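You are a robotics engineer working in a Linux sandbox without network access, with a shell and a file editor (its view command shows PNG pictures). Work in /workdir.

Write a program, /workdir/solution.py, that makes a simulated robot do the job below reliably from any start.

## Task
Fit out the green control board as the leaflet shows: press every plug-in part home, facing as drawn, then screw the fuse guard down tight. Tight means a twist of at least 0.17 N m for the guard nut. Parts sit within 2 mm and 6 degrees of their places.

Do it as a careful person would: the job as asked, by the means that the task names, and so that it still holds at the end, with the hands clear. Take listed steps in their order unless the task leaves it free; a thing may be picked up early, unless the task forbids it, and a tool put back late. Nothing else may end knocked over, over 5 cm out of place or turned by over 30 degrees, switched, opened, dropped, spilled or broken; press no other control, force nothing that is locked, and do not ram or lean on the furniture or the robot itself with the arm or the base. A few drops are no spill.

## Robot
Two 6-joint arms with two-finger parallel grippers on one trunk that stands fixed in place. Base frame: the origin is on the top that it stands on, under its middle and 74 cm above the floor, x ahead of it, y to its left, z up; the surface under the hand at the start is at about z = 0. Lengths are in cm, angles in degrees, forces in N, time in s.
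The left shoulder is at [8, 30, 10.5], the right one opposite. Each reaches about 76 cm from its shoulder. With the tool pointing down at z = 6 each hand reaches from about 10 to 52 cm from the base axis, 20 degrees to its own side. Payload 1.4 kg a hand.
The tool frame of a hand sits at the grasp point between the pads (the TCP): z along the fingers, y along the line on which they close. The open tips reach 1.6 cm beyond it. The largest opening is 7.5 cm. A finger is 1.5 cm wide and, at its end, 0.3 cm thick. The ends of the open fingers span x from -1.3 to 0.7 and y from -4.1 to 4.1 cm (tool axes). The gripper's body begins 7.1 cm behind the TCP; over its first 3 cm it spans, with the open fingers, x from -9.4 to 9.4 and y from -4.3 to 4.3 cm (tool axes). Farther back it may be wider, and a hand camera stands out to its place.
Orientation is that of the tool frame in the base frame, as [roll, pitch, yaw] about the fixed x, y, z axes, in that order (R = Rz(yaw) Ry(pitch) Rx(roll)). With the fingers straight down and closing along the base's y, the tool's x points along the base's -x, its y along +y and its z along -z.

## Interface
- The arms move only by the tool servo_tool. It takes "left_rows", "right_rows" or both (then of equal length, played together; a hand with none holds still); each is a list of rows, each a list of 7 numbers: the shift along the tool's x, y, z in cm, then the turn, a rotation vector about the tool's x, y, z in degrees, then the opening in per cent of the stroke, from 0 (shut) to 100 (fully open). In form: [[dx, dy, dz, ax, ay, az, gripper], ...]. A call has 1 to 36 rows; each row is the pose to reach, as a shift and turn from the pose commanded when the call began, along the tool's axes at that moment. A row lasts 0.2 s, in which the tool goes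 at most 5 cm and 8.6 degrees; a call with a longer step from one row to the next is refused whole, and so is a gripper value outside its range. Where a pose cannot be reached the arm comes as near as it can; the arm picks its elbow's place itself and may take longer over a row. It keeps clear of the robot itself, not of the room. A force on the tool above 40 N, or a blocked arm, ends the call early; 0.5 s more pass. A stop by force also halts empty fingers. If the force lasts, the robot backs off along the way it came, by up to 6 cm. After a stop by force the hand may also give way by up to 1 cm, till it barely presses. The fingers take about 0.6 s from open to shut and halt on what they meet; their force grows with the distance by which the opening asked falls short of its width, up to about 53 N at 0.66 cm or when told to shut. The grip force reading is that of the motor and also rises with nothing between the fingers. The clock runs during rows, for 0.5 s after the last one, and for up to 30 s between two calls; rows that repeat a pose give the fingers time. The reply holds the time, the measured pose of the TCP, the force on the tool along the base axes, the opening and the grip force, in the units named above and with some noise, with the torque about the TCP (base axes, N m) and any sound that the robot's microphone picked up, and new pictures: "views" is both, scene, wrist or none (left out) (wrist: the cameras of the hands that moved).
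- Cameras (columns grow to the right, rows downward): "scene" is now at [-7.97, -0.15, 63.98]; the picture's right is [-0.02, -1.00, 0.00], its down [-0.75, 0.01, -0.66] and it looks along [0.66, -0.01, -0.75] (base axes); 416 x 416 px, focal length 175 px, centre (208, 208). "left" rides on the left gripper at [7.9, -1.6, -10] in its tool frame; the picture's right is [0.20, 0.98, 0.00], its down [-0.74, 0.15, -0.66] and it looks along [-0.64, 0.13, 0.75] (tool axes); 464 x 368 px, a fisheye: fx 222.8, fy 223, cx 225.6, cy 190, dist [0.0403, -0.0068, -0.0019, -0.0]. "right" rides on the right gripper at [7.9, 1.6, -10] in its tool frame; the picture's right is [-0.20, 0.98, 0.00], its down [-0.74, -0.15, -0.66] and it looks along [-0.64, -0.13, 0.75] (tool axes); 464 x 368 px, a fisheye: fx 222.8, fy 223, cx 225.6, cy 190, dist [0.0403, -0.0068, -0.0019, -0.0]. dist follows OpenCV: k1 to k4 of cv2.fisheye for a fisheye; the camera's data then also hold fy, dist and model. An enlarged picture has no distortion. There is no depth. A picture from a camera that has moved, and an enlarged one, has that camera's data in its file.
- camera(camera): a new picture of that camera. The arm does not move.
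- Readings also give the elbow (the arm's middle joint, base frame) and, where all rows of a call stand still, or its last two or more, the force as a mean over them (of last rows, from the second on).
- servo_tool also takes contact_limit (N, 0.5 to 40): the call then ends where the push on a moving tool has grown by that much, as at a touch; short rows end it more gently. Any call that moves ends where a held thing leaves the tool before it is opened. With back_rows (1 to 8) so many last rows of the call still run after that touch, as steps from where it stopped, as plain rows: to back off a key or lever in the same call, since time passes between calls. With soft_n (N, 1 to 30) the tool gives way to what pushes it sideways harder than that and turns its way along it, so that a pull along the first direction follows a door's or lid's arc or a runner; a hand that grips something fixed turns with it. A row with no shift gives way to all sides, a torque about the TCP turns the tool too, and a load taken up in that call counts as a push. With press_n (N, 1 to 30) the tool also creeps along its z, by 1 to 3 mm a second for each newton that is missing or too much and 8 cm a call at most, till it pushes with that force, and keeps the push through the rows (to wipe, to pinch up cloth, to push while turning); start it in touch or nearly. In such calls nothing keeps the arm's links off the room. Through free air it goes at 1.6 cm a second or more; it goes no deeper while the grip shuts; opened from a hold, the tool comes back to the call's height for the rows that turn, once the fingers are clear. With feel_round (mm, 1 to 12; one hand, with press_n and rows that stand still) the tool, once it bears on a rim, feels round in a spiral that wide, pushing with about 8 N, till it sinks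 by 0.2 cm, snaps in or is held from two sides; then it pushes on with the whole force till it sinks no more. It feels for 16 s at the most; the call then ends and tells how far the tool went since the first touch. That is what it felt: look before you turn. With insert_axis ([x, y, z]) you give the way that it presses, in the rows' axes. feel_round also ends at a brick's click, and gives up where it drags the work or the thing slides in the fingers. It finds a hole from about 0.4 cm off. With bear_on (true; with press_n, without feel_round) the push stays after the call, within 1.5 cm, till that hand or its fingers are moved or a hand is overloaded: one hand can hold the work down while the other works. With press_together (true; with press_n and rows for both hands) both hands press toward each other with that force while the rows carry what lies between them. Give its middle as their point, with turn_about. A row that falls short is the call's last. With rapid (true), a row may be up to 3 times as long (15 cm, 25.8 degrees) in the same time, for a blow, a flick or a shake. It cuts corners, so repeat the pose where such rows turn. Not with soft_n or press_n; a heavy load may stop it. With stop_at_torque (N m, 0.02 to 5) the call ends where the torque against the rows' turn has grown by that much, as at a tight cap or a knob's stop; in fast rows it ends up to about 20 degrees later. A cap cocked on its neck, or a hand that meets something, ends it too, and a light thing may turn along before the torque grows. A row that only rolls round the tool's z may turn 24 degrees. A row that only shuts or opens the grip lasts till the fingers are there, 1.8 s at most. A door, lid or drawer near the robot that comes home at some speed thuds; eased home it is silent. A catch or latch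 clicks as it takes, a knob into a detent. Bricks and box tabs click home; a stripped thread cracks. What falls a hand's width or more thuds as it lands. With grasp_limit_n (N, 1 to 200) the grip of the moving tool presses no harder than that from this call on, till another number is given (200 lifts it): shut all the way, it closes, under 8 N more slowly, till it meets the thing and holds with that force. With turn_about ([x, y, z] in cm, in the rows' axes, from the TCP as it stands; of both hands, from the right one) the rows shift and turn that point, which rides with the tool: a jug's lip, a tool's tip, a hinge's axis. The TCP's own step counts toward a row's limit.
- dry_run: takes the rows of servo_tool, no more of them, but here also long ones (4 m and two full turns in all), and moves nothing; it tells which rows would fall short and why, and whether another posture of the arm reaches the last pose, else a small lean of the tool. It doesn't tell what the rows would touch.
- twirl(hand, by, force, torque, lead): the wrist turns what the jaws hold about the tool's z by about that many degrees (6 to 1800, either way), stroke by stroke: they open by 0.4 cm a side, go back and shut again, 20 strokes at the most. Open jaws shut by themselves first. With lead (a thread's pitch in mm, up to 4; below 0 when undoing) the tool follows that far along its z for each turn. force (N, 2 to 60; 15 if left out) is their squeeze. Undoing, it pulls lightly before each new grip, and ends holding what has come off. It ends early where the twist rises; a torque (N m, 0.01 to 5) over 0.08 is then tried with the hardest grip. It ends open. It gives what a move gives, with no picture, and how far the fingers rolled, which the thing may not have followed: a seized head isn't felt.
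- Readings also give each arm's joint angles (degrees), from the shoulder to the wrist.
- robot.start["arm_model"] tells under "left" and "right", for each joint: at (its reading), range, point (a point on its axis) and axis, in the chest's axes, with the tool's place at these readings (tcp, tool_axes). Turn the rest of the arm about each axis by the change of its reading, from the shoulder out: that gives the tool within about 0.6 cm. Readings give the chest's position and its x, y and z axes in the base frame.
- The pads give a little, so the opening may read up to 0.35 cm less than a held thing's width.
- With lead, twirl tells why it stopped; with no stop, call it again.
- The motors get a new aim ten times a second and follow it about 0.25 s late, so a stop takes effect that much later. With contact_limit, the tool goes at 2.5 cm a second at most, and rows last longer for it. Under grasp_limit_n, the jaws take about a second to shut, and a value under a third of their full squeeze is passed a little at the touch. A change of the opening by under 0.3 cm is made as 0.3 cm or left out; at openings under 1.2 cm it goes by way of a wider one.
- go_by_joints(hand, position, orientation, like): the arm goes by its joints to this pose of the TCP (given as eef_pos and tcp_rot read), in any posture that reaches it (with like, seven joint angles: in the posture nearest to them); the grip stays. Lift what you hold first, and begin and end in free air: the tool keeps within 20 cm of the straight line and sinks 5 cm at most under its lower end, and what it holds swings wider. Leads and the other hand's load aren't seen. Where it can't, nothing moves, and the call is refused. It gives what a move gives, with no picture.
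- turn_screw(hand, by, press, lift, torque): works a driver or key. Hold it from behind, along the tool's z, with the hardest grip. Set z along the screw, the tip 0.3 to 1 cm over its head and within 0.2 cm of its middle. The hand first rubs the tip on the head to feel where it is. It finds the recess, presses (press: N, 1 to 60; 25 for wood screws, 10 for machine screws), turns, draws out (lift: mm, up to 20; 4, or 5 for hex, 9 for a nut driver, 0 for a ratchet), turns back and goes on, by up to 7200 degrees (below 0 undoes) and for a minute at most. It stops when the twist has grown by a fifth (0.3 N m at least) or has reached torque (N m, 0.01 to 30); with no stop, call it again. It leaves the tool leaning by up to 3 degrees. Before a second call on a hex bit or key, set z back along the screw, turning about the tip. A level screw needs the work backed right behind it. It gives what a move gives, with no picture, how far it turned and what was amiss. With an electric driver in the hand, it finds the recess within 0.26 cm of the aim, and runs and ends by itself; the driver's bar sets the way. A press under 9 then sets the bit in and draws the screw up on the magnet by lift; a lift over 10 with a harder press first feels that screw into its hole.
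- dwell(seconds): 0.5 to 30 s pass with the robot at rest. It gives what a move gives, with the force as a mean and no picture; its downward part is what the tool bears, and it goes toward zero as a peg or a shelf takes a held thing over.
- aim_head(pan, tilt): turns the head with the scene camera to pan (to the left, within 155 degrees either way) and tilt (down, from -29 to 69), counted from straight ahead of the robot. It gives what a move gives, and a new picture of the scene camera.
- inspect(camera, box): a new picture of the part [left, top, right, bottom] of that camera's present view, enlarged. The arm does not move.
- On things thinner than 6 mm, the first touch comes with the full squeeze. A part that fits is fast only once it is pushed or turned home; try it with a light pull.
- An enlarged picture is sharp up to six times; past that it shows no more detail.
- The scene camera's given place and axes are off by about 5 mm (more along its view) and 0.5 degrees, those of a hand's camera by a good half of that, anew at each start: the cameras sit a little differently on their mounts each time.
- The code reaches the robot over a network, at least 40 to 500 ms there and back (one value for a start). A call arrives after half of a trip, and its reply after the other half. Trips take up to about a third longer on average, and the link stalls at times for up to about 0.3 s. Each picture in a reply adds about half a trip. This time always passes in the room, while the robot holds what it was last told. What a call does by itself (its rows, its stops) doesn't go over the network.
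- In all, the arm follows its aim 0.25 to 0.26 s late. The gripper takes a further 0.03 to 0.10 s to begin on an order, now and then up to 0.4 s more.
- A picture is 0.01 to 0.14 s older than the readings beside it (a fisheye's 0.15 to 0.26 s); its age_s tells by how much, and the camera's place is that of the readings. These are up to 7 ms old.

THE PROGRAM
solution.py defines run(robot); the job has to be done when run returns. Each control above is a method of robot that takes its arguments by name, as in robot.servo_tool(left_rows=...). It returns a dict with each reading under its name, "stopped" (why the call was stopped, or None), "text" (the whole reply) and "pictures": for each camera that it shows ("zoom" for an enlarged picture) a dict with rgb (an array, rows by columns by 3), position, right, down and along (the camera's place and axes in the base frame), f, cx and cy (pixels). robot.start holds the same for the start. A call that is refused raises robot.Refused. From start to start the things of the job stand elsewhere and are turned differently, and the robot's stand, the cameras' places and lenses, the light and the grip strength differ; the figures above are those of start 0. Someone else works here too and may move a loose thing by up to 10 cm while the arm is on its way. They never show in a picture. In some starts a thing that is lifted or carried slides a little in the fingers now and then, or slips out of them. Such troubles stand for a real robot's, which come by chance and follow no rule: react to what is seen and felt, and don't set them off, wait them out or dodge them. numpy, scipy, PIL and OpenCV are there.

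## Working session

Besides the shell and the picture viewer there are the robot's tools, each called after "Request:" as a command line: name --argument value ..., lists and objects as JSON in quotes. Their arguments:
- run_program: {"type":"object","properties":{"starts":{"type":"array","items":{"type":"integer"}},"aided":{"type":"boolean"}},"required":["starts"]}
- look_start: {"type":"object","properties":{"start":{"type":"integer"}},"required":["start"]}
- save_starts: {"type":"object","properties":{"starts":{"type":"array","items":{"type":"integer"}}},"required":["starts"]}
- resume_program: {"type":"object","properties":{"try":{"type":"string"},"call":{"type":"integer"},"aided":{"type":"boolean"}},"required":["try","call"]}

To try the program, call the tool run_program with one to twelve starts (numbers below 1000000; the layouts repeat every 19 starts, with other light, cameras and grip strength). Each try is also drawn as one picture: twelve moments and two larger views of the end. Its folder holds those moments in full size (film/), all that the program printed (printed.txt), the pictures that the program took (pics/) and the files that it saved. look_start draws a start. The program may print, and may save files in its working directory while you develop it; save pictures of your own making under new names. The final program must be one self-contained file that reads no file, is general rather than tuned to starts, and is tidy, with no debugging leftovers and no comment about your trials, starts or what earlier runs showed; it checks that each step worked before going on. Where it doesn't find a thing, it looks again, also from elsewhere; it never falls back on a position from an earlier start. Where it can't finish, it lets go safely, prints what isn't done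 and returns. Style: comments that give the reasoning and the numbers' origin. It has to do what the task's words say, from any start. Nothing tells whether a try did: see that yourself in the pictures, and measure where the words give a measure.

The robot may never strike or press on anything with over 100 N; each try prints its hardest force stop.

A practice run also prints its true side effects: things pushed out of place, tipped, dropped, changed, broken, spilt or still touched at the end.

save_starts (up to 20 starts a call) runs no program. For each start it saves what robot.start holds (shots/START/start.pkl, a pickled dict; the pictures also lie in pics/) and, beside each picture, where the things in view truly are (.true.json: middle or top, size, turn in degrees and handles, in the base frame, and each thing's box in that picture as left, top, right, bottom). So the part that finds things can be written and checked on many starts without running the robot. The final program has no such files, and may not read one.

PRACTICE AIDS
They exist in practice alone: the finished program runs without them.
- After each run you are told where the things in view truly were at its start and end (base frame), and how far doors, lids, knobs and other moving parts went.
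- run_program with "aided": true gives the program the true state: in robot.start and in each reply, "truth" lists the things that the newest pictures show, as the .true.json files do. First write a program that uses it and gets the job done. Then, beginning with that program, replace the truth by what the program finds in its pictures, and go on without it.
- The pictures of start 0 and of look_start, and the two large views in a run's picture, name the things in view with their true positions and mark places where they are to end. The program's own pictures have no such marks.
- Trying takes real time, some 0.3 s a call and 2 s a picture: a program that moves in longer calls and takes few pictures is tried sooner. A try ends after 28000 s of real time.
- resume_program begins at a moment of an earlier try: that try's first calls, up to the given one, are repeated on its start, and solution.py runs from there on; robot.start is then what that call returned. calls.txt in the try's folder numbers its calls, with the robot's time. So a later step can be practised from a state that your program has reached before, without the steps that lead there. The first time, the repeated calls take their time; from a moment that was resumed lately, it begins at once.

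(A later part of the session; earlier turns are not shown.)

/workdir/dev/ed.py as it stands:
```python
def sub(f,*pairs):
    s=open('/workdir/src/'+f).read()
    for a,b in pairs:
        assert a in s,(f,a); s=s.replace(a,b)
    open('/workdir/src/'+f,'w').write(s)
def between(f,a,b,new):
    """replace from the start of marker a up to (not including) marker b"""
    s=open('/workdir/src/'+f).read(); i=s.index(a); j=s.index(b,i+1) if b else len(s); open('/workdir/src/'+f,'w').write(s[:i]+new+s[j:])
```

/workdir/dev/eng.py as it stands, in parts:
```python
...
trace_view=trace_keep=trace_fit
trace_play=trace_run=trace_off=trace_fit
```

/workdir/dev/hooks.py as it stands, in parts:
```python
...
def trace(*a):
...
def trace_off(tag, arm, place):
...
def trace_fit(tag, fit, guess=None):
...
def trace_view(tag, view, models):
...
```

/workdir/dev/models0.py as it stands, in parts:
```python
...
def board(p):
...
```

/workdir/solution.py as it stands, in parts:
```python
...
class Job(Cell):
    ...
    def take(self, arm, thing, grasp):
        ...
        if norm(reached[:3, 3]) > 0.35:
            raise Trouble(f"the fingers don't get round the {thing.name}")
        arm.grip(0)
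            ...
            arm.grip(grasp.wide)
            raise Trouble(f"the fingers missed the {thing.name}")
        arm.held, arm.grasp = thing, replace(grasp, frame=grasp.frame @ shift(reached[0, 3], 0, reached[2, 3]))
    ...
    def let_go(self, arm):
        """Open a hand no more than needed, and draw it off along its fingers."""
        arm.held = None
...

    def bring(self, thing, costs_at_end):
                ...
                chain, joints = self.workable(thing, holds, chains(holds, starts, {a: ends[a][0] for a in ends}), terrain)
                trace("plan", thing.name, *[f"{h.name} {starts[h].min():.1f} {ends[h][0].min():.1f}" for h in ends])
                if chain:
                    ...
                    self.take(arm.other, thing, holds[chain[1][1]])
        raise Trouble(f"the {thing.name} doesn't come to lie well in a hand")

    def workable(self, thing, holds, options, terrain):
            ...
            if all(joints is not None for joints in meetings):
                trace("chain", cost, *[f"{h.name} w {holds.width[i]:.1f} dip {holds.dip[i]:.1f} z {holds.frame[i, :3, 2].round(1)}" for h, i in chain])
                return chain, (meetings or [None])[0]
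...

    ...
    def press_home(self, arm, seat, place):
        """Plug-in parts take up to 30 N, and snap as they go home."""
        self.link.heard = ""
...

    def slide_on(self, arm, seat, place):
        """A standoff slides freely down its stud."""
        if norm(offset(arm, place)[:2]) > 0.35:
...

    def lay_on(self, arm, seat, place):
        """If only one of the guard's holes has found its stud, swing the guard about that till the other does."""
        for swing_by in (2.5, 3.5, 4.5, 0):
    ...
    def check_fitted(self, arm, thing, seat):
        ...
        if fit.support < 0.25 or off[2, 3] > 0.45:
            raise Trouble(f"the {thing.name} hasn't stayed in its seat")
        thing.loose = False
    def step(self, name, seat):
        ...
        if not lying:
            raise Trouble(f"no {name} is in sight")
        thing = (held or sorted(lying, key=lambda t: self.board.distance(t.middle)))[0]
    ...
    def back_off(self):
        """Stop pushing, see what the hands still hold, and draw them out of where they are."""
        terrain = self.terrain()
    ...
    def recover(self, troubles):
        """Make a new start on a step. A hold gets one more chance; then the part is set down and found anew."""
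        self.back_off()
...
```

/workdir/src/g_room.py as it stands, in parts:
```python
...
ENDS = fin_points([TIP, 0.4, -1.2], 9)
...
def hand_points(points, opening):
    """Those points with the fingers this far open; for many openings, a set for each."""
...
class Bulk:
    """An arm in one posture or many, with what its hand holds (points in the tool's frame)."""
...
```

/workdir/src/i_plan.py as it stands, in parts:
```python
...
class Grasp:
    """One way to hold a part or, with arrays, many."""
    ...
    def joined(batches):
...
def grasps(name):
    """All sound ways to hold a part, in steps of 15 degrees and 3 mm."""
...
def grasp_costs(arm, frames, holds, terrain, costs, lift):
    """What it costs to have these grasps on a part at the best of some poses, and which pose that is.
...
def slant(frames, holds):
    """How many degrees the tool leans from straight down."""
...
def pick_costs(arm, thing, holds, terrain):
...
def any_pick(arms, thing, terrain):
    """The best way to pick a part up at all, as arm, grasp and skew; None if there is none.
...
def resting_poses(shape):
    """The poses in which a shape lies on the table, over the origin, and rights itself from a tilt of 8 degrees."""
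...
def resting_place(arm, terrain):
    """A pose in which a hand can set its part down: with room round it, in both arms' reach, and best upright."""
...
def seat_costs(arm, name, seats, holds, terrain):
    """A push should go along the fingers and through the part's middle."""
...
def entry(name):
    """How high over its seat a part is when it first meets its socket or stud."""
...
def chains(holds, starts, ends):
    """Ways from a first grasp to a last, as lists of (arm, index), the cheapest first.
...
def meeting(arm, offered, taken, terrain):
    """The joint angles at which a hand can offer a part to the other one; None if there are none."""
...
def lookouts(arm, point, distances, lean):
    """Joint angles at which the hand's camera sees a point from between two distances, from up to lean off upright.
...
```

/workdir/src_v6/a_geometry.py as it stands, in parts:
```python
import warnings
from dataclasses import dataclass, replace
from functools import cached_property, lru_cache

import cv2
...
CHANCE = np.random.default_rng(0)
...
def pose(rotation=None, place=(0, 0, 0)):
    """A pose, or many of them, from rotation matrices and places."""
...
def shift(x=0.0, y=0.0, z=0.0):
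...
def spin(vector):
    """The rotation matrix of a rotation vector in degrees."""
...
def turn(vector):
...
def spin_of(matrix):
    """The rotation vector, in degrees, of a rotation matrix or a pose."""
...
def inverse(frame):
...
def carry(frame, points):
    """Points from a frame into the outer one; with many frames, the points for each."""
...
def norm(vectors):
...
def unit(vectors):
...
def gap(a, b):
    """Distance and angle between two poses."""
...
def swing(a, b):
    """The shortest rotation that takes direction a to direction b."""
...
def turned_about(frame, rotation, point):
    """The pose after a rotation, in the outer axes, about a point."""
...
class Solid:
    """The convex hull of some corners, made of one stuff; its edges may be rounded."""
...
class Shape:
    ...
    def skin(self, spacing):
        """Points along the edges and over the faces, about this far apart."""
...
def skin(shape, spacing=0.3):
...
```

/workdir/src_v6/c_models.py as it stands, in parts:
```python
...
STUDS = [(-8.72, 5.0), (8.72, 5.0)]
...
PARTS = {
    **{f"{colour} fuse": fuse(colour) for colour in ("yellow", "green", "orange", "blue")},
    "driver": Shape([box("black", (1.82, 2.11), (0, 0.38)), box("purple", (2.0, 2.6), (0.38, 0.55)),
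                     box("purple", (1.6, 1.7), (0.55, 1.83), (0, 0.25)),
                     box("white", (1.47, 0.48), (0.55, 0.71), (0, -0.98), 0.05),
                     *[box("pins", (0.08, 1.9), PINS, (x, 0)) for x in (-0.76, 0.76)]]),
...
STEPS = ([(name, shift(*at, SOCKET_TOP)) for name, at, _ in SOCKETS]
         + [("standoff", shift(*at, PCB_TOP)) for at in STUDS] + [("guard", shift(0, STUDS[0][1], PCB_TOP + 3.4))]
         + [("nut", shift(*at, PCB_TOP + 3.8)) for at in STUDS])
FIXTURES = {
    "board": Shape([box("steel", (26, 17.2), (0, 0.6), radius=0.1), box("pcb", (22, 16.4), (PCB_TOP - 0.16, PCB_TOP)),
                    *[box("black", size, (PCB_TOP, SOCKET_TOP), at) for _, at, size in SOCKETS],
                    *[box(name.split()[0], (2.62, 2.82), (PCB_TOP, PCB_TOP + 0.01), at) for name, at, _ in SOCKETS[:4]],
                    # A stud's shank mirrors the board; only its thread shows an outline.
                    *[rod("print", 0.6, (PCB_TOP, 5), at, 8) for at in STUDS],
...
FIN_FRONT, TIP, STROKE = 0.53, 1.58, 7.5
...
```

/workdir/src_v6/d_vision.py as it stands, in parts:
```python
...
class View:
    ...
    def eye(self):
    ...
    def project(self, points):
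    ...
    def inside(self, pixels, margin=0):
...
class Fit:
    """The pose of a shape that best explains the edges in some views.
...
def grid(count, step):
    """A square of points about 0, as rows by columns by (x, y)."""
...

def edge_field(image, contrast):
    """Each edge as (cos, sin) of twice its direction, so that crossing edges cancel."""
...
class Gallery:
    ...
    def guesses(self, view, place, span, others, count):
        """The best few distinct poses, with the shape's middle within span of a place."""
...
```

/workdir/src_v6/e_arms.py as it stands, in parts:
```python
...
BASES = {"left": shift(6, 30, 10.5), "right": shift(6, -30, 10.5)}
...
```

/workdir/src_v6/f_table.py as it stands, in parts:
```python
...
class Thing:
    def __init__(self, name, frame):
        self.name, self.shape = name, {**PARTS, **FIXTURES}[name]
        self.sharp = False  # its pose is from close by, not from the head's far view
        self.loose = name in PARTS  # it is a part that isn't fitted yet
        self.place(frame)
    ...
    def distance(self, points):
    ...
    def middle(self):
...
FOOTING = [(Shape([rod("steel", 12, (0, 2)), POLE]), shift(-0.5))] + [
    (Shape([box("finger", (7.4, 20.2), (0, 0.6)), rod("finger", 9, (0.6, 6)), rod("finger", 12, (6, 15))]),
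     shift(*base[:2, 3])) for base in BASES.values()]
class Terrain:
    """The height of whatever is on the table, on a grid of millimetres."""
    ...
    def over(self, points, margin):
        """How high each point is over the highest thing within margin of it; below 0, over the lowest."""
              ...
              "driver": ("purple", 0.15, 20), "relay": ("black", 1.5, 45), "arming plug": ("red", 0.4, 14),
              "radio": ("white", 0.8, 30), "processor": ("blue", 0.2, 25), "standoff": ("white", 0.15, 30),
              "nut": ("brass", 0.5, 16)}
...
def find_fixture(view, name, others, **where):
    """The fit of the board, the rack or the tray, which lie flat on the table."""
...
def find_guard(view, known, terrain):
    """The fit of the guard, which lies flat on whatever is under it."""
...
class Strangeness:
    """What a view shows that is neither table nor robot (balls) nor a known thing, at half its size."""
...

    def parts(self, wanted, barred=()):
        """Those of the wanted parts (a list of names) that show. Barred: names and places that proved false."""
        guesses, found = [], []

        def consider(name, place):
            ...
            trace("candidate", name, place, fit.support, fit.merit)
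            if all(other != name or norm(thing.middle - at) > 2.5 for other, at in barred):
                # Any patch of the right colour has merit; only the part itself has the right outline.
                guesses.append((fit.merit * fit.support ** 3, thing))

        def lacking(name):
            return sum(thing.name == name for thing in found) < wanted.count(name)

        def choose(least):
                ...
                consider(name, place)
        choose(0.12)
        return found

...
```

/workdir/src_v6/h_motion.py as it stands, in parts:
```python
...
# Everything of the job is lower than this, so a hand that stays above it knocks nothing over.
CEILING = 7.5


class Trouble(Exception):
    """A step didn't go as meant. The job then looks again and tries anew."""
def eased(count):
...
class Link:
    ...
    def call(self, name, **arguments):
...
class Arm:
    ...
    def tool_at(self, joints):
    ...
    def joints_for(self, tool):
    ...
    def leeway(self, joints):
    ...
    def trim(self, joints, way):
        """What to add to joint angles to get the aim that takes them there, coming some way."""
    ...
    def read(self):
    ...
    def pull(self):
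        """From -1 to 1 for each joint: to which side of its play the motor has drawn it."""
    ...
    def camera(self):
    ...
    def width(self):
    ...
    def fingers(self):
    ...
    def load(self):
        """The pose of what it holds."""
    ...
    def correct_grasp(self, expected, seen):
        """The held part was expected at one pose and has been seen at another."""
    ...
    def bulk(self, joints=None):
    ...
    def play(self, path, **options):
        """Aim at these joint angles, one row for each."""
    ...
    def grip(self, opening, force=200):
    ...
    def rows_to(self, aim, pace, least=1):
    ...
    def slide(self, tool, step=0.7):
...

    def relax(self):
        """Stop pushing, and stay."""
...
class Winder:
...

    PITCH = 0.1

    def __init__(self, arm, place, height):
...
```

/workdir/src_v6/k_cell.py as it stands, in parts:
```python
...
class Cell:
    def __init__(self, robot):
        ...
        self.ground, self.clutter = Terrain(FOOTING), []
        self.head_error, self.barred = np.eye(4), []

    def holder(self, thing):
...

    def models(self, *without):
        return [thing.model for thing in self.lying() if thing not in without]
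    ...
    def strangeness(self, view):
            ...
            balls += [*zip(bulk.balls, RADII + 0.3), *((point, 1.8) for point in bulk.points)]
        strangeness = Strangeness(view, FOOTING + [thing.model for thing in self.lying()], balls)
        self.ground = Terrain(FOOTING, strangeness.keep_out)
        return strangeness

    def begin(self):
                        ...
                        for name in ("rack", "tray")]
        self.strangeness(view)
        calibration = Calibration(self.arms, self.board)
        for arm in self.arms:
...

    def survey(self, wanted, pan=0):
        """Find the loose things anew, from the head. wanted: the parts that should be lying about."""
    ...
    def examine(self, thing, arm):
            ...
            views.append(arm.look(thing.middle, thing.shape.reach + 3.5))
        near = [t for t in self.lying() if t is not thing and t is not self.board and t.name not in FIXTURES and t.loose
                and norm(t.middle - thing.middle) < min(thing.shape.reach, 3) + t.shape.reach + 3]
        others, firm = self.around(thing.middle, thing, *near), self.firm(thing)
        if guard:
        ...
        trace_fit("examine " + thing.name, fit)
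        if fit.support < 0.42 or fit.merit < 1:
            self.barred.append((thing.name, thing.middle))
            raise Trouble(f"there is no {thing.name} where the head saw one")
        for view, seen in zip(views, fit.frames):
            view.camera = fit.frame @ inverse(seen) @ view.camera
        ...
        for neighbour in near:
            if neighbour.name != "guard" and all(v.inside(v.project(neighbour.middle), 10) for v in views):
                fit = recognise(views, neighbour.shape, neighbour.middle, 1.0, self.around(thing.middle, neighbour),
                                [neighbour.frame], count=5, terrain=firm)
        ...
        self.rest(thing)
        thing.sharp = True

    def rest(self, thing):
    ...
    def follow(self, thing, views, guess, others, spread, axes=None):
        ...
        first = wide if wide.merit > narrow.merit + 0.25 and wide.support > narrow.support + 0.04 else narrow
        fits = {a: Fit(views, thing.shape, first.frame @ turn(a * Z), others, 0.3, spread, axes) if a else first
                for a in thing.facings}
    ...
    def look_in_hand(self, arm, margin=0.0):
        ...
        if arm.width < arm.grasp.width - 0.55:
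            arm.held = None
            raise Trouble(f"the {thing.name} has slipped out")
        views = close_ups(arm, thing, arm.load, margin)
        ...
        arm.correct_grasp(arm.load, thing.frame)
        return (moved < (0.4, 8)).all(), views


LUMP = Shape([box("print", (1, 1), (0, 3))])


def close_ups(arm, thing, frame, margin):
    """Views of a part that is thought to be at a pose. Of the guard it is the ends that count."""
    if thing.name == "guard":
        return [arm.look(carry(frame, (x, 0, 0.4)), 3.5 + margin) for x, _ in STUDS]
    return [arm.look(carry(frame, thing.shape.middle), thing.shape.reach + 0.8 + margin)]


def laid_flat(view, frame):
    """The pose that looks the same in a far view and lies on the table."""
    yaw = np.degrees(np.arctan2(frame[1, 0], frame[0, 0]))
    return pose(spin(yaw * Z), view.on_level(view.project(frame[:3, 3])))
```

```bash
cd /workdir/dev; cat > /tmp/e.py <<'EOF'
from ed import *
between('i_plan.py','    rests = resting_poses(shape)\n','    cost, index = grasp_costs(arm, frames, arm.grasp','''    # If the hand can't lay it on a face, it goes down as it hangs under an upright tool, and topples a little.
    hanging = turn(180 * Y) @ inverse(arm.grasp.frame)
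    rests = np.array([shift(z=-carry(hanging, shape.corners)[:, 2].min()) @ hanging, *resting_poses(shape)])
    odds = np.where(np.abs(rests[:, 2, 2]) > 0.99, 1, 3 / len(rests))
    odds[0] = 1
    kinds = CHANCE.choice(len(rests), count, p=odds / odds.sum())
    spots = CHANCE.uniform((11, -45, 0), (50, 45, 0), (count, 3))
    turns = Rotation.from_euler("z", CHANCE.uniform(0, 360, (count, 1)), degrees=True).as_matrix()
    frames = pose(turns, spots) @ rests[kinds]
    footprints = carry(frames, skin(shape, 1.5)) * [1, 1, 0]
    room = sum(terrain.over(footprints, margin).min(1) >= 0 for margin in (1.2, 2.5, 4))
    # Where the fingertips stand out under the part, it has to fall the last bit.
    fall = np.maximum(-carry(frames @ arm.grasp.frame, hand_points(ENDS, arm.grasp.wide))[..., 2].min(1), 0)
    frames[:, 2, 3] += fall + 0.25
    far = np.max([norm(spots[:, :2] - base[:2, 3]) for base in BASES.values()], 0)
    costs = 1.5 * (3 - room) + np.maximum(far - 42, 0) / 4 + 4 * fall + 2 * (frames[:, 2, 2] < 0.9) + 3 * (kinds == 0)
    costs = np.where(room > 0, costs, np.inf)[:, None] + (slant(frames, arm.grasp[None]) / 45) ** 2
''')
EOF
PYTHONPATH=.:$PYTHONPATH python /tmp/e.py
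(python p3.py 5 6 7 > ../tmp/o1.txt 2>&1 & python p3.py 8 9 15 16 17 18 > ../tmp/o2.txt 2>&1; wait); cat ../tmp/o1.txt ../tmp/o2.txt
```

```text
5 yell:2(9) gree:1(3) <driv pick[0 0.1 0s]down[17.  4.]> oran:2(5) blue:2(5) driv:2(6) driv:2(5) driv:2(5) rela:1(2) rela:1(4) armi:2(6) <proc pick[0 0.2 1s]down[14. -9.]> radi:2(6) proc:1(1) stan:1(2) stan:1(1) guar:1(1) nut:2(8) nut:1(1)
6 yell:1(4) gree:2(6) oran:2(9) blue:2(6) driv:2(6) driv:2(6) driv:2(6) rela:1(1) rela:pick[0 0.4 0s]down[13.  9.]1(1) armi:1(2) radi:2(6) proc:1(3) stan:1(1) <nut pick[0 0.7 0s]down[ 11. -10.]> stan:1(1) guar:1(1) nut:1(1) nut:none
7 yell:1(1) gree:2(7) oran:2(6) blue:2(5) driv:NOPICK driv:2(6) driv:2(9) rela:1(3) rela:1(6) armi:2(7) radi:2(7) proc:1(1) stan:1(5) stan:1(2) guar:1(1) nut:1(2) nut:1(2)
8 yell:2(8) gree:2(7) oran:2(7) blue:2(9) driv:2(7) driv:2(6) driv:2(9) rela:1(3) rela:1(1) armi:3(10) radi:2(6) proc:1(1) stan:1(2) stan:1(1) guar:1(1) nut:1(2) nut:1(1)
9 yell:2(7) gree:2(11) oran:2(6) blue:2(8) driv:2(6) driv:2(7) driv:2(6) rela:2(6) rela:1(1) armi:1(4) radi:2(6) proc:3(12) stan:1(2) stan:1(2) guar:1(1) nut:1(2) nut:pick[22 6.0 1s]2(8)
15 yell:2(11) gree:2(8) <radi pick[0 1.4 0s]down[ 16. -10.]> oran:2(6) <armi pick[8 3.5 0s]down[12. -4.]> blue:1(5) driv:2(6) driv:2(5) driv:2(6) rela:1(1) rela:pick[20 2.2 0s]3(14) armi:2(5) radi:1(5) proc:1(2) stan:1(2) stan:1(2) guar:1(1) nut:2(7) nut:1(2)
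16 yell:2(9) gree:2(6) oran:2(8) blue:2(8) driv:2(6) driv:2(7) driv:2(5) rela:1(1) rela:1(1) armi:2(6) radi:2(9) proc:3(11) stan:1(2) stan:1(1) guar:1(1) nut:1(1) nut:1(1)
17 <blue pick[0 3.8 0s]down[11. -8.]> yell:2(6) gree:2(7) oran:2(9) blue:2(6) driv:2(6) driv:2(10) driv:2(7) rela:1(4) rela:2(5) armi:2(12) radi:2(7) proc:1(1) stan:1(2) stan:1(2) guar:1(1) nut:2(7) nut:1(2)
18 yell:2(6) <blue pick[0 2.1 0s]down[12.  1.]> gree:2(6) oran:pick[8 3.2 0s]down[16. 18.]2(6) blue:2(6) driv:2(5) driv:2(5) driv:2(6) rela:1(1) rela:1(2) armi:2(6) radi:2(6) proc:1(1) stan:1(2) stan:1(2) guar:1(1) nut:2(6) nut:1(2)
```

```bash
cd /workdir/dev; cat > /tmp/e.py <<'EOF'
from ed import *
# ---------------- table
sub('f_table.py',
('''        self.sharp = False  # its pose is from close by, not from the head's far view
''','''        self.sure = True  # it is more than a guess that there is such a thing
        self.sharp = False  # its pose is from close by, not from the head's far view
'''),
('''    def parts(self, wanted, barred=()):
        """Those of the wanted parts (a list of names) that show. Barred: names and places that proved false."""
''','''    def parts(self, wanted, barred=(), earlier=()):
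        """Those of the wanted parts (a list of names) that show, or else were seen earlier.

        Barred are names and places that proved false.
        """
'''),
('''            if all(other != name or norm(thing.middle - at) > 2.5 for other, at in barred):
                # Any patch of the right colour has merit; only the part itself has the right outline.
                guesses.append((fit.merit * fit.support ** 3, thing))
''','''            # Any patch of the right colour has merit; only the part itself has the right outline.
            worth = fit.merit * fit.support ** 3
            thing.sure = worth > 0.9
            if all(other != name or norm(thing.middle - at) > 2.5 for other, at in barred):
                guesses.append((worth, thing))
'''),
('''        choose(0.12)
''','''        guesses += [(0.9, thing) for thing in earlier
                    if all(other.name != thing.name or norm(other.middle - thing.middle) > 2.2 for other in found)]
        choose(0.12)
'''))
# ---------------- motion
sub('h_motion.py',
('''    def relax(self):''','''    def lifts(self):
        """Pull lightly, with 5 to 10 N. False: what the hand holds is fast."""
        height = self.tool[2, 3]
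        self.slide(shift(z=1.3) @ self.tool)
        trace("pull", self.tool[2, 3] - height, self.force)
        return self.tool[2, 3] - height > 0.5

    def relax(self):'''))
between('h_motion.py','    PITCH = 0.1\n',None,'''    PITCH, OPEN = 0.1, 3.8

    def __init__(self, arm, place, height, terrain):
        self.arm, self.place, self.height = arm, place, height
        angles = np.arange(0, 720, 4.0)
        joints = arm.joints_for(self.tools(angles))
        free = arm.leeway(joints) > 4
        free[free] = Bulk(arm.base, joints[free], self.OPEN).room(terrain) > 0.4
        spans = np.split(angles, np.flatnonzero(np.diff(free)) + 1)[int(not free[0])::2]
        self.first, self.last = max(spans, key=len, default=angles[:1])[[0, -1]]
        self.angle, self.span = self.first, self.last - self.first
        self.approach = Approach(arm, self.tools(self.first), -Z)
        # What the torque reads while the nut runs freely, which is mostly the joints' friction.
        self.idle = [0.05]

    @property
    def twist(self):
        return self.arm.twist - np.clip(np.median(self.idle), 0, 0.12)

    def tools(self, angles, rise=0.0):
        """The nut's head is 0.5 to 1.5 cm over its underside. The pads take its upper 7 mm, in their middle."""
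        turns = Rotation.from_rotvec(np.multiply.outer(angles, -Z), degrees=True).as_matrix()
        return pose(turns @ spin(180 * Y), self.place + (self.height + rise + 0.8 + TIP) * Z) @ shift(x=0.15)

    def roll(self, angle, rise=0.0, **options):
        arm, by = self.arm, angle - self.angle
        angles = self.angle + by * np.r_[0, eased(int(abs(by) / 14) + 2)]
        path, ahead = (arm.joints_for(self.tools(angles + more, rise)) for more in (0, np.sign(by)))
        aims = path + arm.trim(path, np.tanh((ahead - path) / 0.02))
        self.angle = angle
        arm.play([*arm.rows_to(aims[0], 1.5), *aims[1:], aims[-1]], rapid=True, **options)

    def take(self, force):
        """Go back with open fingers, come down round the nut and squeeze it."""
        arm = self.arm
        arm.grip(self.OPEN)
        if self.angle != self.first:
            self.roll(self.first, 0.6)
        self.approach.settle(self.tools(self.first), 0.2)
        arm.grip(0, force)
        trace("wind", arm.width, carry(inverse(self.tools(self.first)), arm.tool[:3, 3]), self.height)
        if not 2.0 < arm.width < 2.4:
            raise Trouble("the fingers missed the nut")

    def stroke(self):
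        """Turn as far as the wrist goes, with a grip that slips before the thread comes to harm. False: it resists."""
        self.take(20)
        try:
            self.roll(self.last, stop_at_torque=0.1)
            self.idle.append(self.arm.twist)
        except Trouble:
            angles = np.arange(self.first, self.last)
            self.angle = angles[gap(self.tools(angles), self.arm.tool)[1].argmin()]
        trace("stroke", self.angle - self.first, self.arm.twist)
        self.height = max(self.height - self.PITCH * (self.angle - self.first) / 360, 0)
        return self.angle == self.last and self.twist < 0.1

    def tighten(self):
        """Turn on in small steps with the full grip. False: the twist hasn't come up to TIGHT.

        Once the nut is down, each step adds about 0.025 N m, and a reading scatters by as much.
        """
        self.take(200)
        twists = []
        for angle in np.arange(self.first + 4, min(self.last, self.first + 100), 4):
            self.roll(angle)
            twists.append(self.twist)
            trace("twist", angle - self.first, twists[-1], self.arm.aim[5] - self.arm.read[5], self.arm.force)
            if len(twists) > 2 and np.mean(twists[-3:]) > TIGHT + 0.07:
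                return True
            if len(twists) > 3 and max(twists[-3:]) < 0.07:
                return False
        # A weak grip slips short of that margin.
        return np.mean(twists[-6:]) > TIGHT + 0.02
''')
sub('h_motion.py',('''CEILING = 7.5
''','''CEILING = 7.5
# The least twist for a nut, in N m.
TIGHT = 0.17
'''))
# ---------------- cell
sub('k_cell.py',
('''        self.head_error, self.barred = np.eye(4), []
''','''        self.head_error = np.eye(4)
        # Names and places of parts that proved not to be there, and places where something unknown lies.
        self.barred, self.suspects = [], []
'''),
('''    def models(self, *without):''','''    def loose(self):
        return [thing for thing in self.lying() if thing.loose]

    def missing(self):
        """The names of the parts whose whereabouts are not known."""
        return list((Counter(name for name, _ in STEPS) - Counter(thing.name for thing in self.things)).elements())

    def lose(self, arm):
        self.things.remove(arm.held)
        arm.held = None

    def models(self, *without):'''),
('''        strangeness = Strangeness(view, FOOTING + [thing.model for thing in self.lying()], balls)
        self.ground = Terrain(FOOTING, strangeness.keep_out)
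        return strangeness
''','''        return Strangeness(view, FOOTING + self.models(), balls)
'''),
('''        self.strangeness(view)
        calibration''','''        self.ground = Terrain(FOOTING, self.strangeness(view).keep_out)
        calibration'''))
between('k_cell.py','    def survey(self, wanted','        near = [t for t in self.lying() if t is not thing and t is not self.board','''    def survey(self):
        """Find the loose things anew, from the head."""
        self.park()
        self.link.call("aim_head", pan=0, tilt=58)
        view, earlier = self.overview(), self.loose()
        fixtures = {thing.name: thing for thing in self.things if thing.name in ("rack", "tray")}
        self.things = [t for t in self.things if t not in earlier and t.name not in fixtures]
        # The board doesn't move, so where it seems to, the head's camera is off.
        fit = Fit([view], *self.board.model, self.models(self.board), 1.5, (0.6,) * 6, pivot=view.eye)
        trace_fit("head", fit)
        error = self.board.frame @ inverse(fit.frame)
        self.head_error, view.camera = error @ self.head_error, error @ view.camera
        for name, fixture in fixtures.items():
            fit = find_fixture(view, name, FOOTING + self.models())
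            trace(name, fit.support, fit.frame[:3, 3])
            self.things.append(Thing(name, laid_flat(view, fit.frame)) if fit.support > 0.3 else fixture)
        for thing in earlier:
            thing.sharp = False
        strangeness = self.glean(view, self.barred, earlier)
        self.ground = Terrain(FOOTING, strangeness.keep_out)
        self.clutter = [(LUMP, shift(x, y)) for x, y, _ in strangeness.clutter()]
        self.suspects = list(strangeness.spots(1, 0.5, 30, 4))

    def glean(self, view, barred=(), earlier=()):
        """Add those of the missing parts that show in a view."""
        if "guard" in self.missing() and not view.close:
            fit = find_guard(view, self.models(), Terrain(self.models()))
            if fit and fit.support > 0.4:
                self.things.append(Thing("guard", fit.frame))
            else:
                self.things += [thing for thing in earlier if thing.name == "guard"]
        strangeness = self.strangeness(view)
        for thing in strangeness.parts([name for name in self.missing() if name != "guard"], barred, earlier):
            thing.sure &= not view.close
            self.things.append(thing)
        trace_view("survey", view, self.models())
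        trace("survey", *[f"{t.name}{'' if t.sure else '?'} {t.middle.round(1)}" for t in self.loose()], "MISSING", *self.missing())
        return strangeness

    def confirm(self):
        """Look closely at each part that is only a guess. If it is false, some other part may be lying there."""
        for thing in self.loose():
            if not thing.sure and thing in self.things:
                with suppress(Trouble):
                    self.examine(thing)
                if thing not in self.things:
                    self.suspects.insert(0, thing.middle)

    def scan(self, places):
        """Look for the missing parts at these places, with a hand's camera."""
        for place in places:
            if self.missing():
                with suppress(Trouble):
                    self.glean(self.look_round(place, 8, (22, 30), 20, 1)[1][0])
                self.confirm()

    def search(self):
        """Find all the loose parts. What the head doesn't make out is sought from closer by, and behind the arms."""
        self.survey()
        self.confirm()
        self.scan(self.suspects[:6])
        for pan in (-40, 40):
            if self.missing():
                self.park(pan)
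                self.glean(self.overview(), self.barred)
                self.confirm()
        nooks = [carry(t.frame, (x, y, 1.5)) for t in self.things if t.name in FIXTURES for x in (-6, 6) for y in (-5, 5)]
        feet = [(x, side * y, 1) for side in (1, -1) for x, y in ((16, 24), (17, 37), (7, 45))]
        self.scan([*nooks, *np.array(feet, float)])

    # ------------------------------------------------------------------ seeing from a hand

    def around(self, point, *without):
        return [thing.model for thing in self.lying()
                if thing not in without and norm(thing.middle - point) < thing.shape.reach + 12]

    def look_round(self, point, half, distances, lean, count):
        """The nearer arm, if it has room, and its views of a place: one leaning from upright, the next well apart."""
        terrain = self.terrain()
        for arm in sorted(self.arms, key=lambda arm: norm(arm.base[:3, 3] - point)):
            joints, sights = lookouts(arm, point, distances, 50)
            rays, views = unit(sights), []
            hidden = (terrain.over(point - sights[:, None] * np.linspace(0.2, 1, 15)[:, None], 0.5) < 0).any(1)
            costs = ((np.degrees(np.arccos(-rays[:, 2])) - lean) / 40) ** 2 + norm(sights) / 5 + 5 * hidden
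            with suppress(Trouble):
                for _ in range(count):
                    self.look_from(arm, joints, costs + np.abs(joints - arm.joints).max(1, initial=0) / 70, terrain)
                    views.append(arm.look(point, half))
                    costs += np.abs(np.degrees(np.arccos(0.999 * rays @ unit(point - views[0].eye))) - 38) / 6
                return arm, views
        raise Trouble("neither hand has anywhere to look from")

    def examine(self, thing):
        """Look at a part from two sides and learn its pose, and that of whatever may be in the fingers' way."""
        guard = thing.name == "guard"
        views = self.look_round(thing.middle, thing.shape.reach + 3.5, (24, 30) if guard else (19, 28), 0, 2)[1]
''')
sub('k_cell.py',
('''        near = [t for t in self.lying() if t is not thing and t is not self.board and t.name not in FIXTURES and t.loose
                and norm(t.middle - thing.middle) < min(thing.shape.reach, 3) + t.shape.reach + 3]
''','''        near = [t for t in self.loose()
                if t is not thing and norm(t.middle - thing.middle) < min(thing.shape.reach, 3) + t.shape.reach + 3]
'''),
('''        if fit.support < 0.42 or fit.merit < 1:
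            self.barred.append((thing.name, thing.middle))
            raise Trouble(f"there is no {thing.name} where the head saw one")
''','''        middle = carry(fit.frame, thing.shape.middle)
        twins = [t for t in self.lying() if t is not thing and t.name in PARTS and norm(t.middle - middle) < 1.2]
        if fit.support < 0.42 or fit.merit < 1 or any(not twin.loose for twin in twins):
            self.things.remove(thing)
            self.barred.append((thing.name, thing.middle))
            raise Trouble(f"there is no {thing.name} where one seemed to be")
        self.things = [t for t in self.things if t not in twins]
'''),
('''            if neighbour.name != "guard" and all(v.inside(v.project(neighbour.middle), 10) for v in views):
''','''            shows = all(view.inside(view.project(neighbour.middle), 10) for view in views)
            if shows and neighbour.name != "guard" and neighbour not in twins:
'''),
('''        thing.sharp = True
''','''        thing.sure = thing.sharp = True
'''),
('''        fits = {a: Fit(views, thing.shape, first.frame''','''        if first.support < 0.5:
            far = sought(views, thing.shape, guess, others, spread, axes, lambda fit: fit.merit)
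            trace("far", first.support, first.merit, far.support, far.merit)
            first = far if far.merit > first.merit + 0.5 and far.support > first.support + 0.08 else first
        fits = {a: Fit(views, thing.shape, first.frame'''),
('''            arm.held = None
            raise Trouble(f"the {thing.name} has slipped out")''','''            self.lose(arm)
            raise Trouble(f"the {thing.name} has slipped out")'''),
('''        return (moved < (0.4, 8)).all(), views

''','''        return (moved < (0.4, 8)).all(), views

    def sight_lying(self, arm, thing):
        """Measure a part from the hand that is about to pick it up. False: it lies otherwise than thought."""
        others = self.around(thing.middle, thing) + [arm.fingers]
        moved = self.follow(thing, close_ups(arm, thing, thing.frame, 1), thing.frame, others, (0.3, 0.3, 0.3, 2, 2, 2))
        trace("sighted", moved)
        return (moved < (1.6, 14)).all()

    def sight_offered(self, arm, thing):
        """The same for a part in the other hand. The two arms' readings may be a centimetre apart.

        Little of the part shows, so it is sought together with the fingers that hold it. How far off it is
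        shows better the other way round, as the giver's camera sees the fingers that come for it.
        """
        giver, start = arm.other, thing.frame
        place = carry(start, giver.grasp.centre)
        view = arm.look(place, min(thing.shape.reach, 4) + 2)
        both = Shape(thing.shape.solids + [Solid(carry(giver.grasp.frame, s.corners), s.stuff) for s in giver.fingers[0].solids])
        spread, axes = (0.7, 0.7, 0.7, 2, 2, 2), swing(Z, place - view.eye)
        fit = sought([view], both, start, [arm.fingers], spread, axes, lambda fit: fit.count, place)
        fit = Fit([view], both, fit.frame, [arm.fingers], 0.25, spread, axes, fit.pivot)
        trace_fit("offered", fit)
        if fit.support < 0.25:
            raise Trouble(f"the offered {thing.name} doesn't show")
        tips = carry(arm.tool, Z)
        back = giver.look(carry(giver.load @ inverse(fit.frame), tips), 4)
        back.camera = fit.frame @ giver.grasp.frame @ giver.mount
        own = Fit([back], *arm.fingers, [(both, fit.frame)], 0.5, (0.15, 0.15, 0.5, 1.5, 1.5, 1.5), axes, tips)
        trace_fit("taker", own)
        thing.frame = seen = shift(*(tips - own.pivot) * (own.support > 0.35)) @ fit.frame
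        trace("offered", (fit.pivot - place) @ axes, "then", (tips - own.pivot) @ axes)
        if thing.name == "guard":
            return True
        others = [arm.fingers, (giver.fingers[0], seen @ giver.grasp.frame)]
        moved = self.follow(thing, [view], seen, others, (0.15, 0.15, 0.1, 2, 2, 2), axes)
        trace("sighted", moved)
        if moved[1] > 14:
            giver.correct_grasp(seen, thing.frame)
        return moved[1] <= 14

    def see_seat(self, arm, views, seat, height):
        """A seat's pose as a hand's camera sees the board round it, which takes out what is left of the arm's error."""
        place = carry(self.board.frame @ seat, height * Z)
        others = self.around(place, self.board) + [arm.fingers] + ([arm.held.model] if arm.held else [])
        spread = (0.3, 0.3, 0.3, 0.4, 0.4, 0.4)
        fit = Fit(views, *self.board.model, others, 0.45, spread, pivot=place)
        if fit.support < 0.45:
            far = sought(views, *self.board.model, others, spread, None, lambda fit: fit.count, place)
            trace("far", fit.support, far.support)
            fit = far if far.support > fit.support + 0.1 else fit
        trace_fit("seat", fit)
        trace("board off", fit.pivot - place, spin_of(fit.frame @ inverse(self.board.frame)))
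        if fit.support < 0.25:
            raise Trouble("the board doesn't show round the seat")
        return fit.frame @ seat

    def see_fitted(self, arm, thing, seat):
        """Gives a seat's pose and how high over it its part is, which is endless if that isn't there."""
        thing.frame = self.board.frame @ seat
        views = close_ups(arm, thing, thing.frame, 2.5)
        place = self.see_seat(arm, views, seat, 0)
        others = self.around(thing.middle, thing) + [arm.fingers]
        fit = max((Fit(views, thing.shape, shift(z=height) @ place, others, 0.35, (0.04, 0.04, 0.5, 3, 3, 3))
                   for height in (0, 0.55)), key=lambda fit: fit.merit)
        trace_fit("seated", fit)
        trace("seated", carry(inverse(place), fit.frame[:3, 3]), spin_of(inverse(place) @ fit.frame))
        return place, fit.frame[2, 3] - place[2, 3] if fit.support > 0.25 and fit.merit > 0.5 else np.inf

'''))
sub('d_vision.py',('''def edge_field(''','''def sought(views, shape, guess, others, spread, axes, worth, pivot=None):
    """The best of the fits that start from nine places round a guess, which together reach about 1.3 cm from it."""
    shifts = grid(3, 0.75).reshape(-1, 2) @ views[0].camera[:3, :2].T
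    return max((Fit(views, shape, shift(*by) @ guess, others, 0.55, spread, axes, None if pivot is None else pivot + by)
                for by in shifts), key=worth)


def edge_field('''))
sub('a_geometry.py',('import warnings\n','import warnings\nfrom collections import Counter\nfrom contextlib import suppress\n'))
EOF
PYTHONPATH=.:$PYTHONPATH python /tmp/e.py
cat > ../src/l_job.py <<'EOF'


# ----------------------------------------------------------------------------------------------
# Putting a part in its seat
# ----------------------------------------------------------------------------------------------

class Fitting:
    """A hand with a part, and the seat where that belongs."""

    def __init__(self, cell, arm, seat):
        self.cell, self.arm, self.seat = cell, arm, seat
        self.place, self.top = cell.board.frame @ seat, entry(arm.held.name)
        self.approach = Approach(arm, self.over(self.top), -Z)

    def over(self, height):
        """The tool's pose with the part this high over its seat."""
        return shift(z=height) @ self.place @ self.arm.grasp.frame

    @property
    def height(self):
        return self.arm.load[2, 3] - self.place[2, 3]

    @property
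    def aside(self):
        return norm(self.arm.load[:2, 3] - self.place[:2, 3])

    def look(self, height):
        """Measure the part and its seat in the same pictures. False: the part has moved in the fingers."""
        same, views = self.cell.look_in_hand(self.arm, 2.5)
        self.place = self.cell.see_seat(self.arm, views, self.seat, height)
        return same

    def run(self):
        """Fit the part, and keep hold of it. False: how to hold it needs planning anew."""
        arm, name = self.arm, self.arm.held.name
        finish = {"standoff": self.slide_on, "guard": self.lay_on, "nut": self.thread_on}.get(name, self.press_home)
        self.cell.travel(arm, arm.joints_for(self.over(self.top + 2.8)))
        for _ in range(3):
            self.approach.run(self.over(self.top + 1.2))
            if not self.look(self.top):
                return False
            self.approach.settle(self.over(self.top + 0.5), 0.12)
            if finish():
                arm.relax()
                return True
            arm.relax()
            arm.slide(self.over(self.top + 1.2))
        raise Trouble(f"the {name} doesn't go in")

    def tap(self):
        """Come down lightly. A touch lands within about a millimetre, which is also about what the holes forgive.

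        Gives whether the part went 2 mm in, and whether it came down where it should.
        """
        aside, short = self.approach.run(self.over(self.top - 0.3), 0.8, 3.5)
        trace_off("tap", self.arm, self.place)
        return short < 0.08 and aside < 0.3, aside < 0.07

    def enter(self):
        """If the part doesn't go in where the pictures say, feel round for the hole."""
        for _ in range(3):
            entered, on_aim = self.tap()
            if entered:
                return
            if on_aim:
                break
        self.arm.feel(8)
        trace_off("felt", self.arm, self.place)

    def press_home(self):
        """Plug-in parts take up to 30 N, and snap as they go home."""
        link = self.cell.link
        link.heard = ""
        self.enter()
        for force in (16, 25, 32):
            # Pins that are still on top of the socket are not to be forced.
            if "snap" in link.heard or force > 16 and self.height > self.top - 0.22:
                break
            self.arm.press(force, self.arm.load[:3, 3])
            trace_off("press", self.arm, self.place)
        return "snap" in link.heard

    def slide_on(self):
        """A standoff slides freely down its stud."""
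        arm = self.arm
        self.enter()
        if self.aside > 0.35:
            return False
        arm.slide(shift(z=-self.height - 0.2) @ arm.tool, 0.6)
        trace_off("slid", arm, self.place)
        if self.height > 0.2:
            arm.press(6, arm.load[:3, 3])
            trace_off("press", arm, self.place)
        return self.height < 0.3 and self.aside < 0.45

    def lay_on(self):
        """If only one of the guard's holes has found its stud, swing the guard about that till the other does."""
        arm = self.arm
        any(self.tap()[0] for _ in range(6))
        for swing_by in (2.5, 3.5, 4.5, 0):
            arm.slide(shift(z=-self.height) @ arm.tool, 0.4)
            self.look(0.4)
            holes = carry(arm.load, [(x, 0, 0) for x, _ in STUDS])
            heights = holes[:, 2] - self.place[2, 3]
            trace_off("guard", arm, self.place)
            trace("ends", heights)
            if heights.max() < 0.55 and self.aside < 0.3:
                return True
            if heights.min() > 0.8 or not swing_by:
                return False
            aim = arm.tool_at(arm.aim)
            arm.play(arm.joints_for(np.array([turned_about(aim, spin(a * Z), holes[heights.argmin()])
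                                              for a in swing_by * np.sin(np.linspace(0, 2 * np.pi, 25)[1:])])))

    def thread_on(self):
        """A nut sinks only 2 mm on to its stud, but the thread then holds it against a light pull."""
        for touch in range(3):
            self.tap()
            if touch == 2:
                self.arm.feel(8)
                trace_off("felt", self.arm, self.place)
            if not self.arm.lifts():
                return True
        return False


# ----------------------------------------------------------------------------------------------
# The job
# ----------------------------------------------------------------------------------------------

# A degenerate view or pose may upset the arithmetic, which a new try cures as it does other trouble.
SETBACKS = (Trouble, ArithmeticError, LookupError, ValueError, cv2.error)
PATIENCE = 9


class Job(Cell):

    # ------------------------------------------------------------------ taking hold and letting go

    def take(self, arm, thing, grasp, skew=np.eye(4)):
        """Close a hand on a part that lies, or that the other hand offers, unless it lies otherwise than thought."""
        giver, hold, run_in = self.holder(thing), grasp.frame @ skew, grasp.dip + 0.9
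        arm.opening, tool = float(grasp.wide), thing.frame @ hold
        self.travel(arm, arm.joints_for(tool @ shift(z=-run_in - 2.1)))
        approach = Approach(arm, tool, tool[:3, 2])
        for near in (False, True):
            if not (self.sight_offered if giver else self.sight_lying)(arm, thing):
                thing.sharp = False
                return arm.slide(tool @ shift(z=-run_in - 2.1))
            tool = thing.frame @ hold
            if not near:
                approach.settle(tool @ shift(z=-run_in), 0.25)
        aside, short = approach.run(tool, run_in)
        if aside > 0.18:
            arm.slide(tool, 0.5)
        elif short > 0.12:
            arm.lean(short * tool[:3, 2])
        x, y, z = carry(inverse(tool), arm.tool[:3, 3])
        trace("arrived", np.array([x, y, z]), gap(arm.tool, tool)[1], arm.force)
        if np.hypot(x, y) > 0.38 or not -0.35 < z < 0.7:
            raise Trouble(f"the fingers don't get round the {thing.name}")
        arm.grip(0)
        trace("shut", arm.width, grasp.width)
        if not grasp.width - 0.5 < arm.width < max(grasp.width + 0.3, grasp.wide - 0.7):
            arm.grip(grasp.wide)
            raise Trouble(f"the fingers missed the {thing.name}")
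        arm.held, arm.grasp = thing, replace(grasp, frame=grasp.frame @ shift(x, 0, z))
        if giver:
            self.let_go(giver)
        else:
            for other in self.loose():
                other.sharp = False
            arm.slide(shift(z=3) @ arm.tool, 1.0)
        self.look_in_hand(arm)

    def let_go(self, arm):
        """Open a hand no more than needed, and draw it off along its fingers."""
        arm.held.frame, arm.held.sharp, arm.held = arm.load, False, None
        arm.grip(arm.grasp.wide)
        arm.slide(arm.tool @ shift(z=-arm.grasp.dip - 2), 0.9)

    def put_down(self, arm):
        tool = resting_place(arm, self.terrain()) @ arm.grasp.frame
        trace("put down", arm.held.name, tool[:3, 3])
        self.travel(arm, arm.joints_for(shift(z=3) @ tool))
        Approach(arm, tool, -Z).run(tool, 2.0)
        self.let_go(arm)

    def pick_anyhow(self, thing):
        """Try for a part with any grasp at all. False: there is no room for one."""
        for clutter in (True, False):
            way = any_pick(self.arms, thing, self.terrain(thing, clutter=clutter))
            if way:
                arm, grasp, skew = way
                trace("anyhow", thing.name, arm.name, grasp.cost, spin_of(skew), grasp.dip)
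                self.take(arm, thing, grasp, skew)
                return True
        return False

    def set_aside(self, thing):
        """Move a part that is in the way to a free place. False: it can't be picked up."""
        for _ in range(3):
            if not thing.sharp:
                self.examine(thing)
            if not self.pick_anyhow(thing):
                break
            if self.holder(thing):
                self.put_down(self.holder(thing))
                return True
        return False

    def crowding(self, thing, frame, within):
        """The other loose parts that lie near a part when it has this pose, the nearest first."""
        distances = {t: t.distance(carry(frame, skin(thing.shape))) for t in self.loose() if t is not thing}
        return sorted((t for t in distances if distances[t] < within), key=distances.get)

    def plan(self, thing, seats):
        """How to get a part from where it is into one of some poses.

        Gives the arm and grasp for each hold, the giver's joints at the first hand-over, and the pose's index.
        """
        holder, holds = self.holder(thing), grasps(thing.name)
        if holder:
            holds = Grasp.joined([holds, replace(holder.grasp, cost=0.0)[None]])
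        for clutter in (True, False):
            terrain = self.terrain(thing, clutter=clutter)
            starts = {arm: np.full(len(holds.cost), np.inf) if holder else pick_costs(arm, thing, holds, terrain)
                      for arm in self.arms}
            if holder:
                starts[holder][-1] = 0
            ends = {arm: seat_costs(arm, thing.name, seats, holds, terrain) for arm in self.arms}
            trace("plan", thing.name, *[f"{h.name} {starts[h].min():.1f} {ends[h][0].min():.1f}" for h in ends])
            for cost, chain in chains(holds, starts, {arm: ends[arm][0] for arm in ends})[:40]:
                meetings = [meeting(giver, holds[a], holds[b], terrain) for (giver, a), (_, b) in zip(chain, chain[1:])]
                if all(joints is not None for joints in meetings):
                    trace("chain", cost, *[f"{h.name} w {holds.width[i]:.1f} dip {holds.dip[i]:.1f} z {holds.frame[i, :3, 2].round(1)}" for h, i in chain])
                    arm, last = chain[-1]
                    return [(a, holds[i]) for a, i in chain], next(iter(meetings), None), ends[arm][1][last]
        return [], None, None

    def bring(self, thing, seats):
        """Get a part into a hand, with a grasp that will do for one of its seats. Gives that arm and the seat."""
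        for _ in range(10):
            holder = self.holder(thing)
            if not holder and not thing.sharp:
                self.examine(thing)
            chain, joints, index = self.plan(thing, self.board.frame @ seats)
            if holder and len(chain) == 1:
                return holder, seats[index]
            if holder and chain:
                self.travel(holder, joints)
                if self.look_in_hand(holder)[0]:
                    self.take(holder.other, thing, chain[1][1])
            elif holder:
                self.put_down(holder)
            elif chain:
                self.take(chain[0][0], thing, chain[0][1])
            elif not self.pick_anyhow(thing) and not any(map(self.set_aside, self.crowding(thing, thing.frame, 4))):
                raise Trouble(f"there is no room to pick up the {thing.name}")
        raise Trouble(f"the {thing.name} doesn't come to lie well in a hand")

    # ------------------------------------------------------------------ the leaflet's steps

    def near_seat(self, name, seat):
        """The parts of a name that are not fitted elsewhere, the nearest to a seat first."""
        distances = {t: norm(t.middle - carry(self.board.frame @ seat, t.shape.middle)) for t in self.things if t.name == name}
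        return sorted((t for t in distances if t.loose or distances[t] < 1), key=lambda t: (t.loose, distances[t]))

    def check_fitted(self, arm, thing, seat):
        """See that a part is down in its seat, now that the hand is off it. A nut starts 6 mm up its thread."""
        height = self.see_fitted(arm, thing, seat)[1]
        thing.loose = height > {"standoff": 0.45, "guard": 0.4, "nut": 0.95}.get(thing.name, 0.2)

    def fit(self, thing, seat):
        if not self.holder(thing):
            # A part that lies close to a seat is in the fingers' way, and would be boxed in once that is filled.
            for other in self.crowding(thing, self.board.frame @ seat, 2.2):
                if other in self.things:
                    self.set_aside(other)
        seats = seat @ thing.shape.alike
        arm, chosen = self.bring(thing, seats[::2] if len(seats) > 2 else seats)
        if Fitting(self, arm, chosen).run():
            # The snap has told that a plug-in part is home.
            thing.loose = thing.name in ("standoff", "guard", "nut")
            try:
                self.let_go(arm)
            finally:
                thing.frame = self.board.frame @ seat
            if thing.loose:
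                self.check_fitted(arm, thing, seat)
            if thing.loose:
                raise Trouble(f"the {thing.name} hasn't stayed in its seat")

    def screw_down(self, nut, seat):
        """Run a nut down its stud and make it tight, with the hand that can turn farther there."""
        terrain, place = self.terrain(nut), (self.board.frame @ seat)[:3, 3]
        winder = max((Winder(arm, place, 0.6, terrain) for arm in self.arms), key=lambda w: w.span)
        arm = winder.arm
        trace("winder", arm.name, winder.span)
        if winder.span < 40:
            raise Trouble("neither hand can turn the nut")
        arm.opening = winder.OPEN
        self.travel(arm, arm.joints_for(winder.tools(winder.first, 3.5)))
        winder.approach.run(winder.tools(winder.first, 1.5))
        place, height = self.see_fitted(arm, nut, seat)
        if height > 1.1:
            nut.loose = True
            raise Trouble("the nut isn't on its stud")
        winder.place, winder.height = place[:3, 3], np.clip(height, 0, 0.65)
        # Six turns take it down; ten leave room for slipping.
        tight = any((not winder.stroke() or winder.height == 0) and winder.tighten()
                    for _ in range(int(3600 / winder.span) + 1))
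        arm.grip(winder.OPEN)
        arm.slide(shift(z=2.5) @ arm.tool)
        if not tight or self.see_fitted(arm, nut, seat)[1] > 0.35:
            raise Trouble("the nut isn't down tight")

    def back_off(self):
        """Stop pushing, see what the hands still hold, and draw them out of where they are."""
        terrain = self.terrain()
        for arm in sorted(self.arms, key=lambda arm: bool(arm.held)):
            if arm.held and arm.width < arm.grasp.width - 0.55:
                self.lose(arm)
            if arm.held:
                rise = min(1.5 - terrain.over(arm.bulk().points, 0.5).min(), 7)
                if rise > 0:
                    arm.relax()
                    if not arm.lifts():
                        self.let_go(arm)
                    elif rise > 1.3:
                        arm.slide(shift(z=rise - 1.3) @ arm.tool)
            elif arm.opening < arm.width - 0.4 or arm.bulk().room(terrain, arm.other.bulk()) < 1.2:
                arm.relax()
                arm.grip(max(arm.opening, arm.width + 0.9 * (arm.opening < arm.width - 0.4)))
                arm.slide(arm.tool @ shift(z=-3.5))

    def recover(self, name, seat, troubles):
        """Make a new start on a step. A hold gets one more chance; then the part is set down and found anew."""
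        self.back_off()
        for arm in self.arms:
            if arm.held and (arm.held.name != name or troubles % 2 == 0 and name != "guard"):
                self.put_down(arm)
        if any(arm.held for arm in self.arms):
            return
        # The part may have got into its seat after all.
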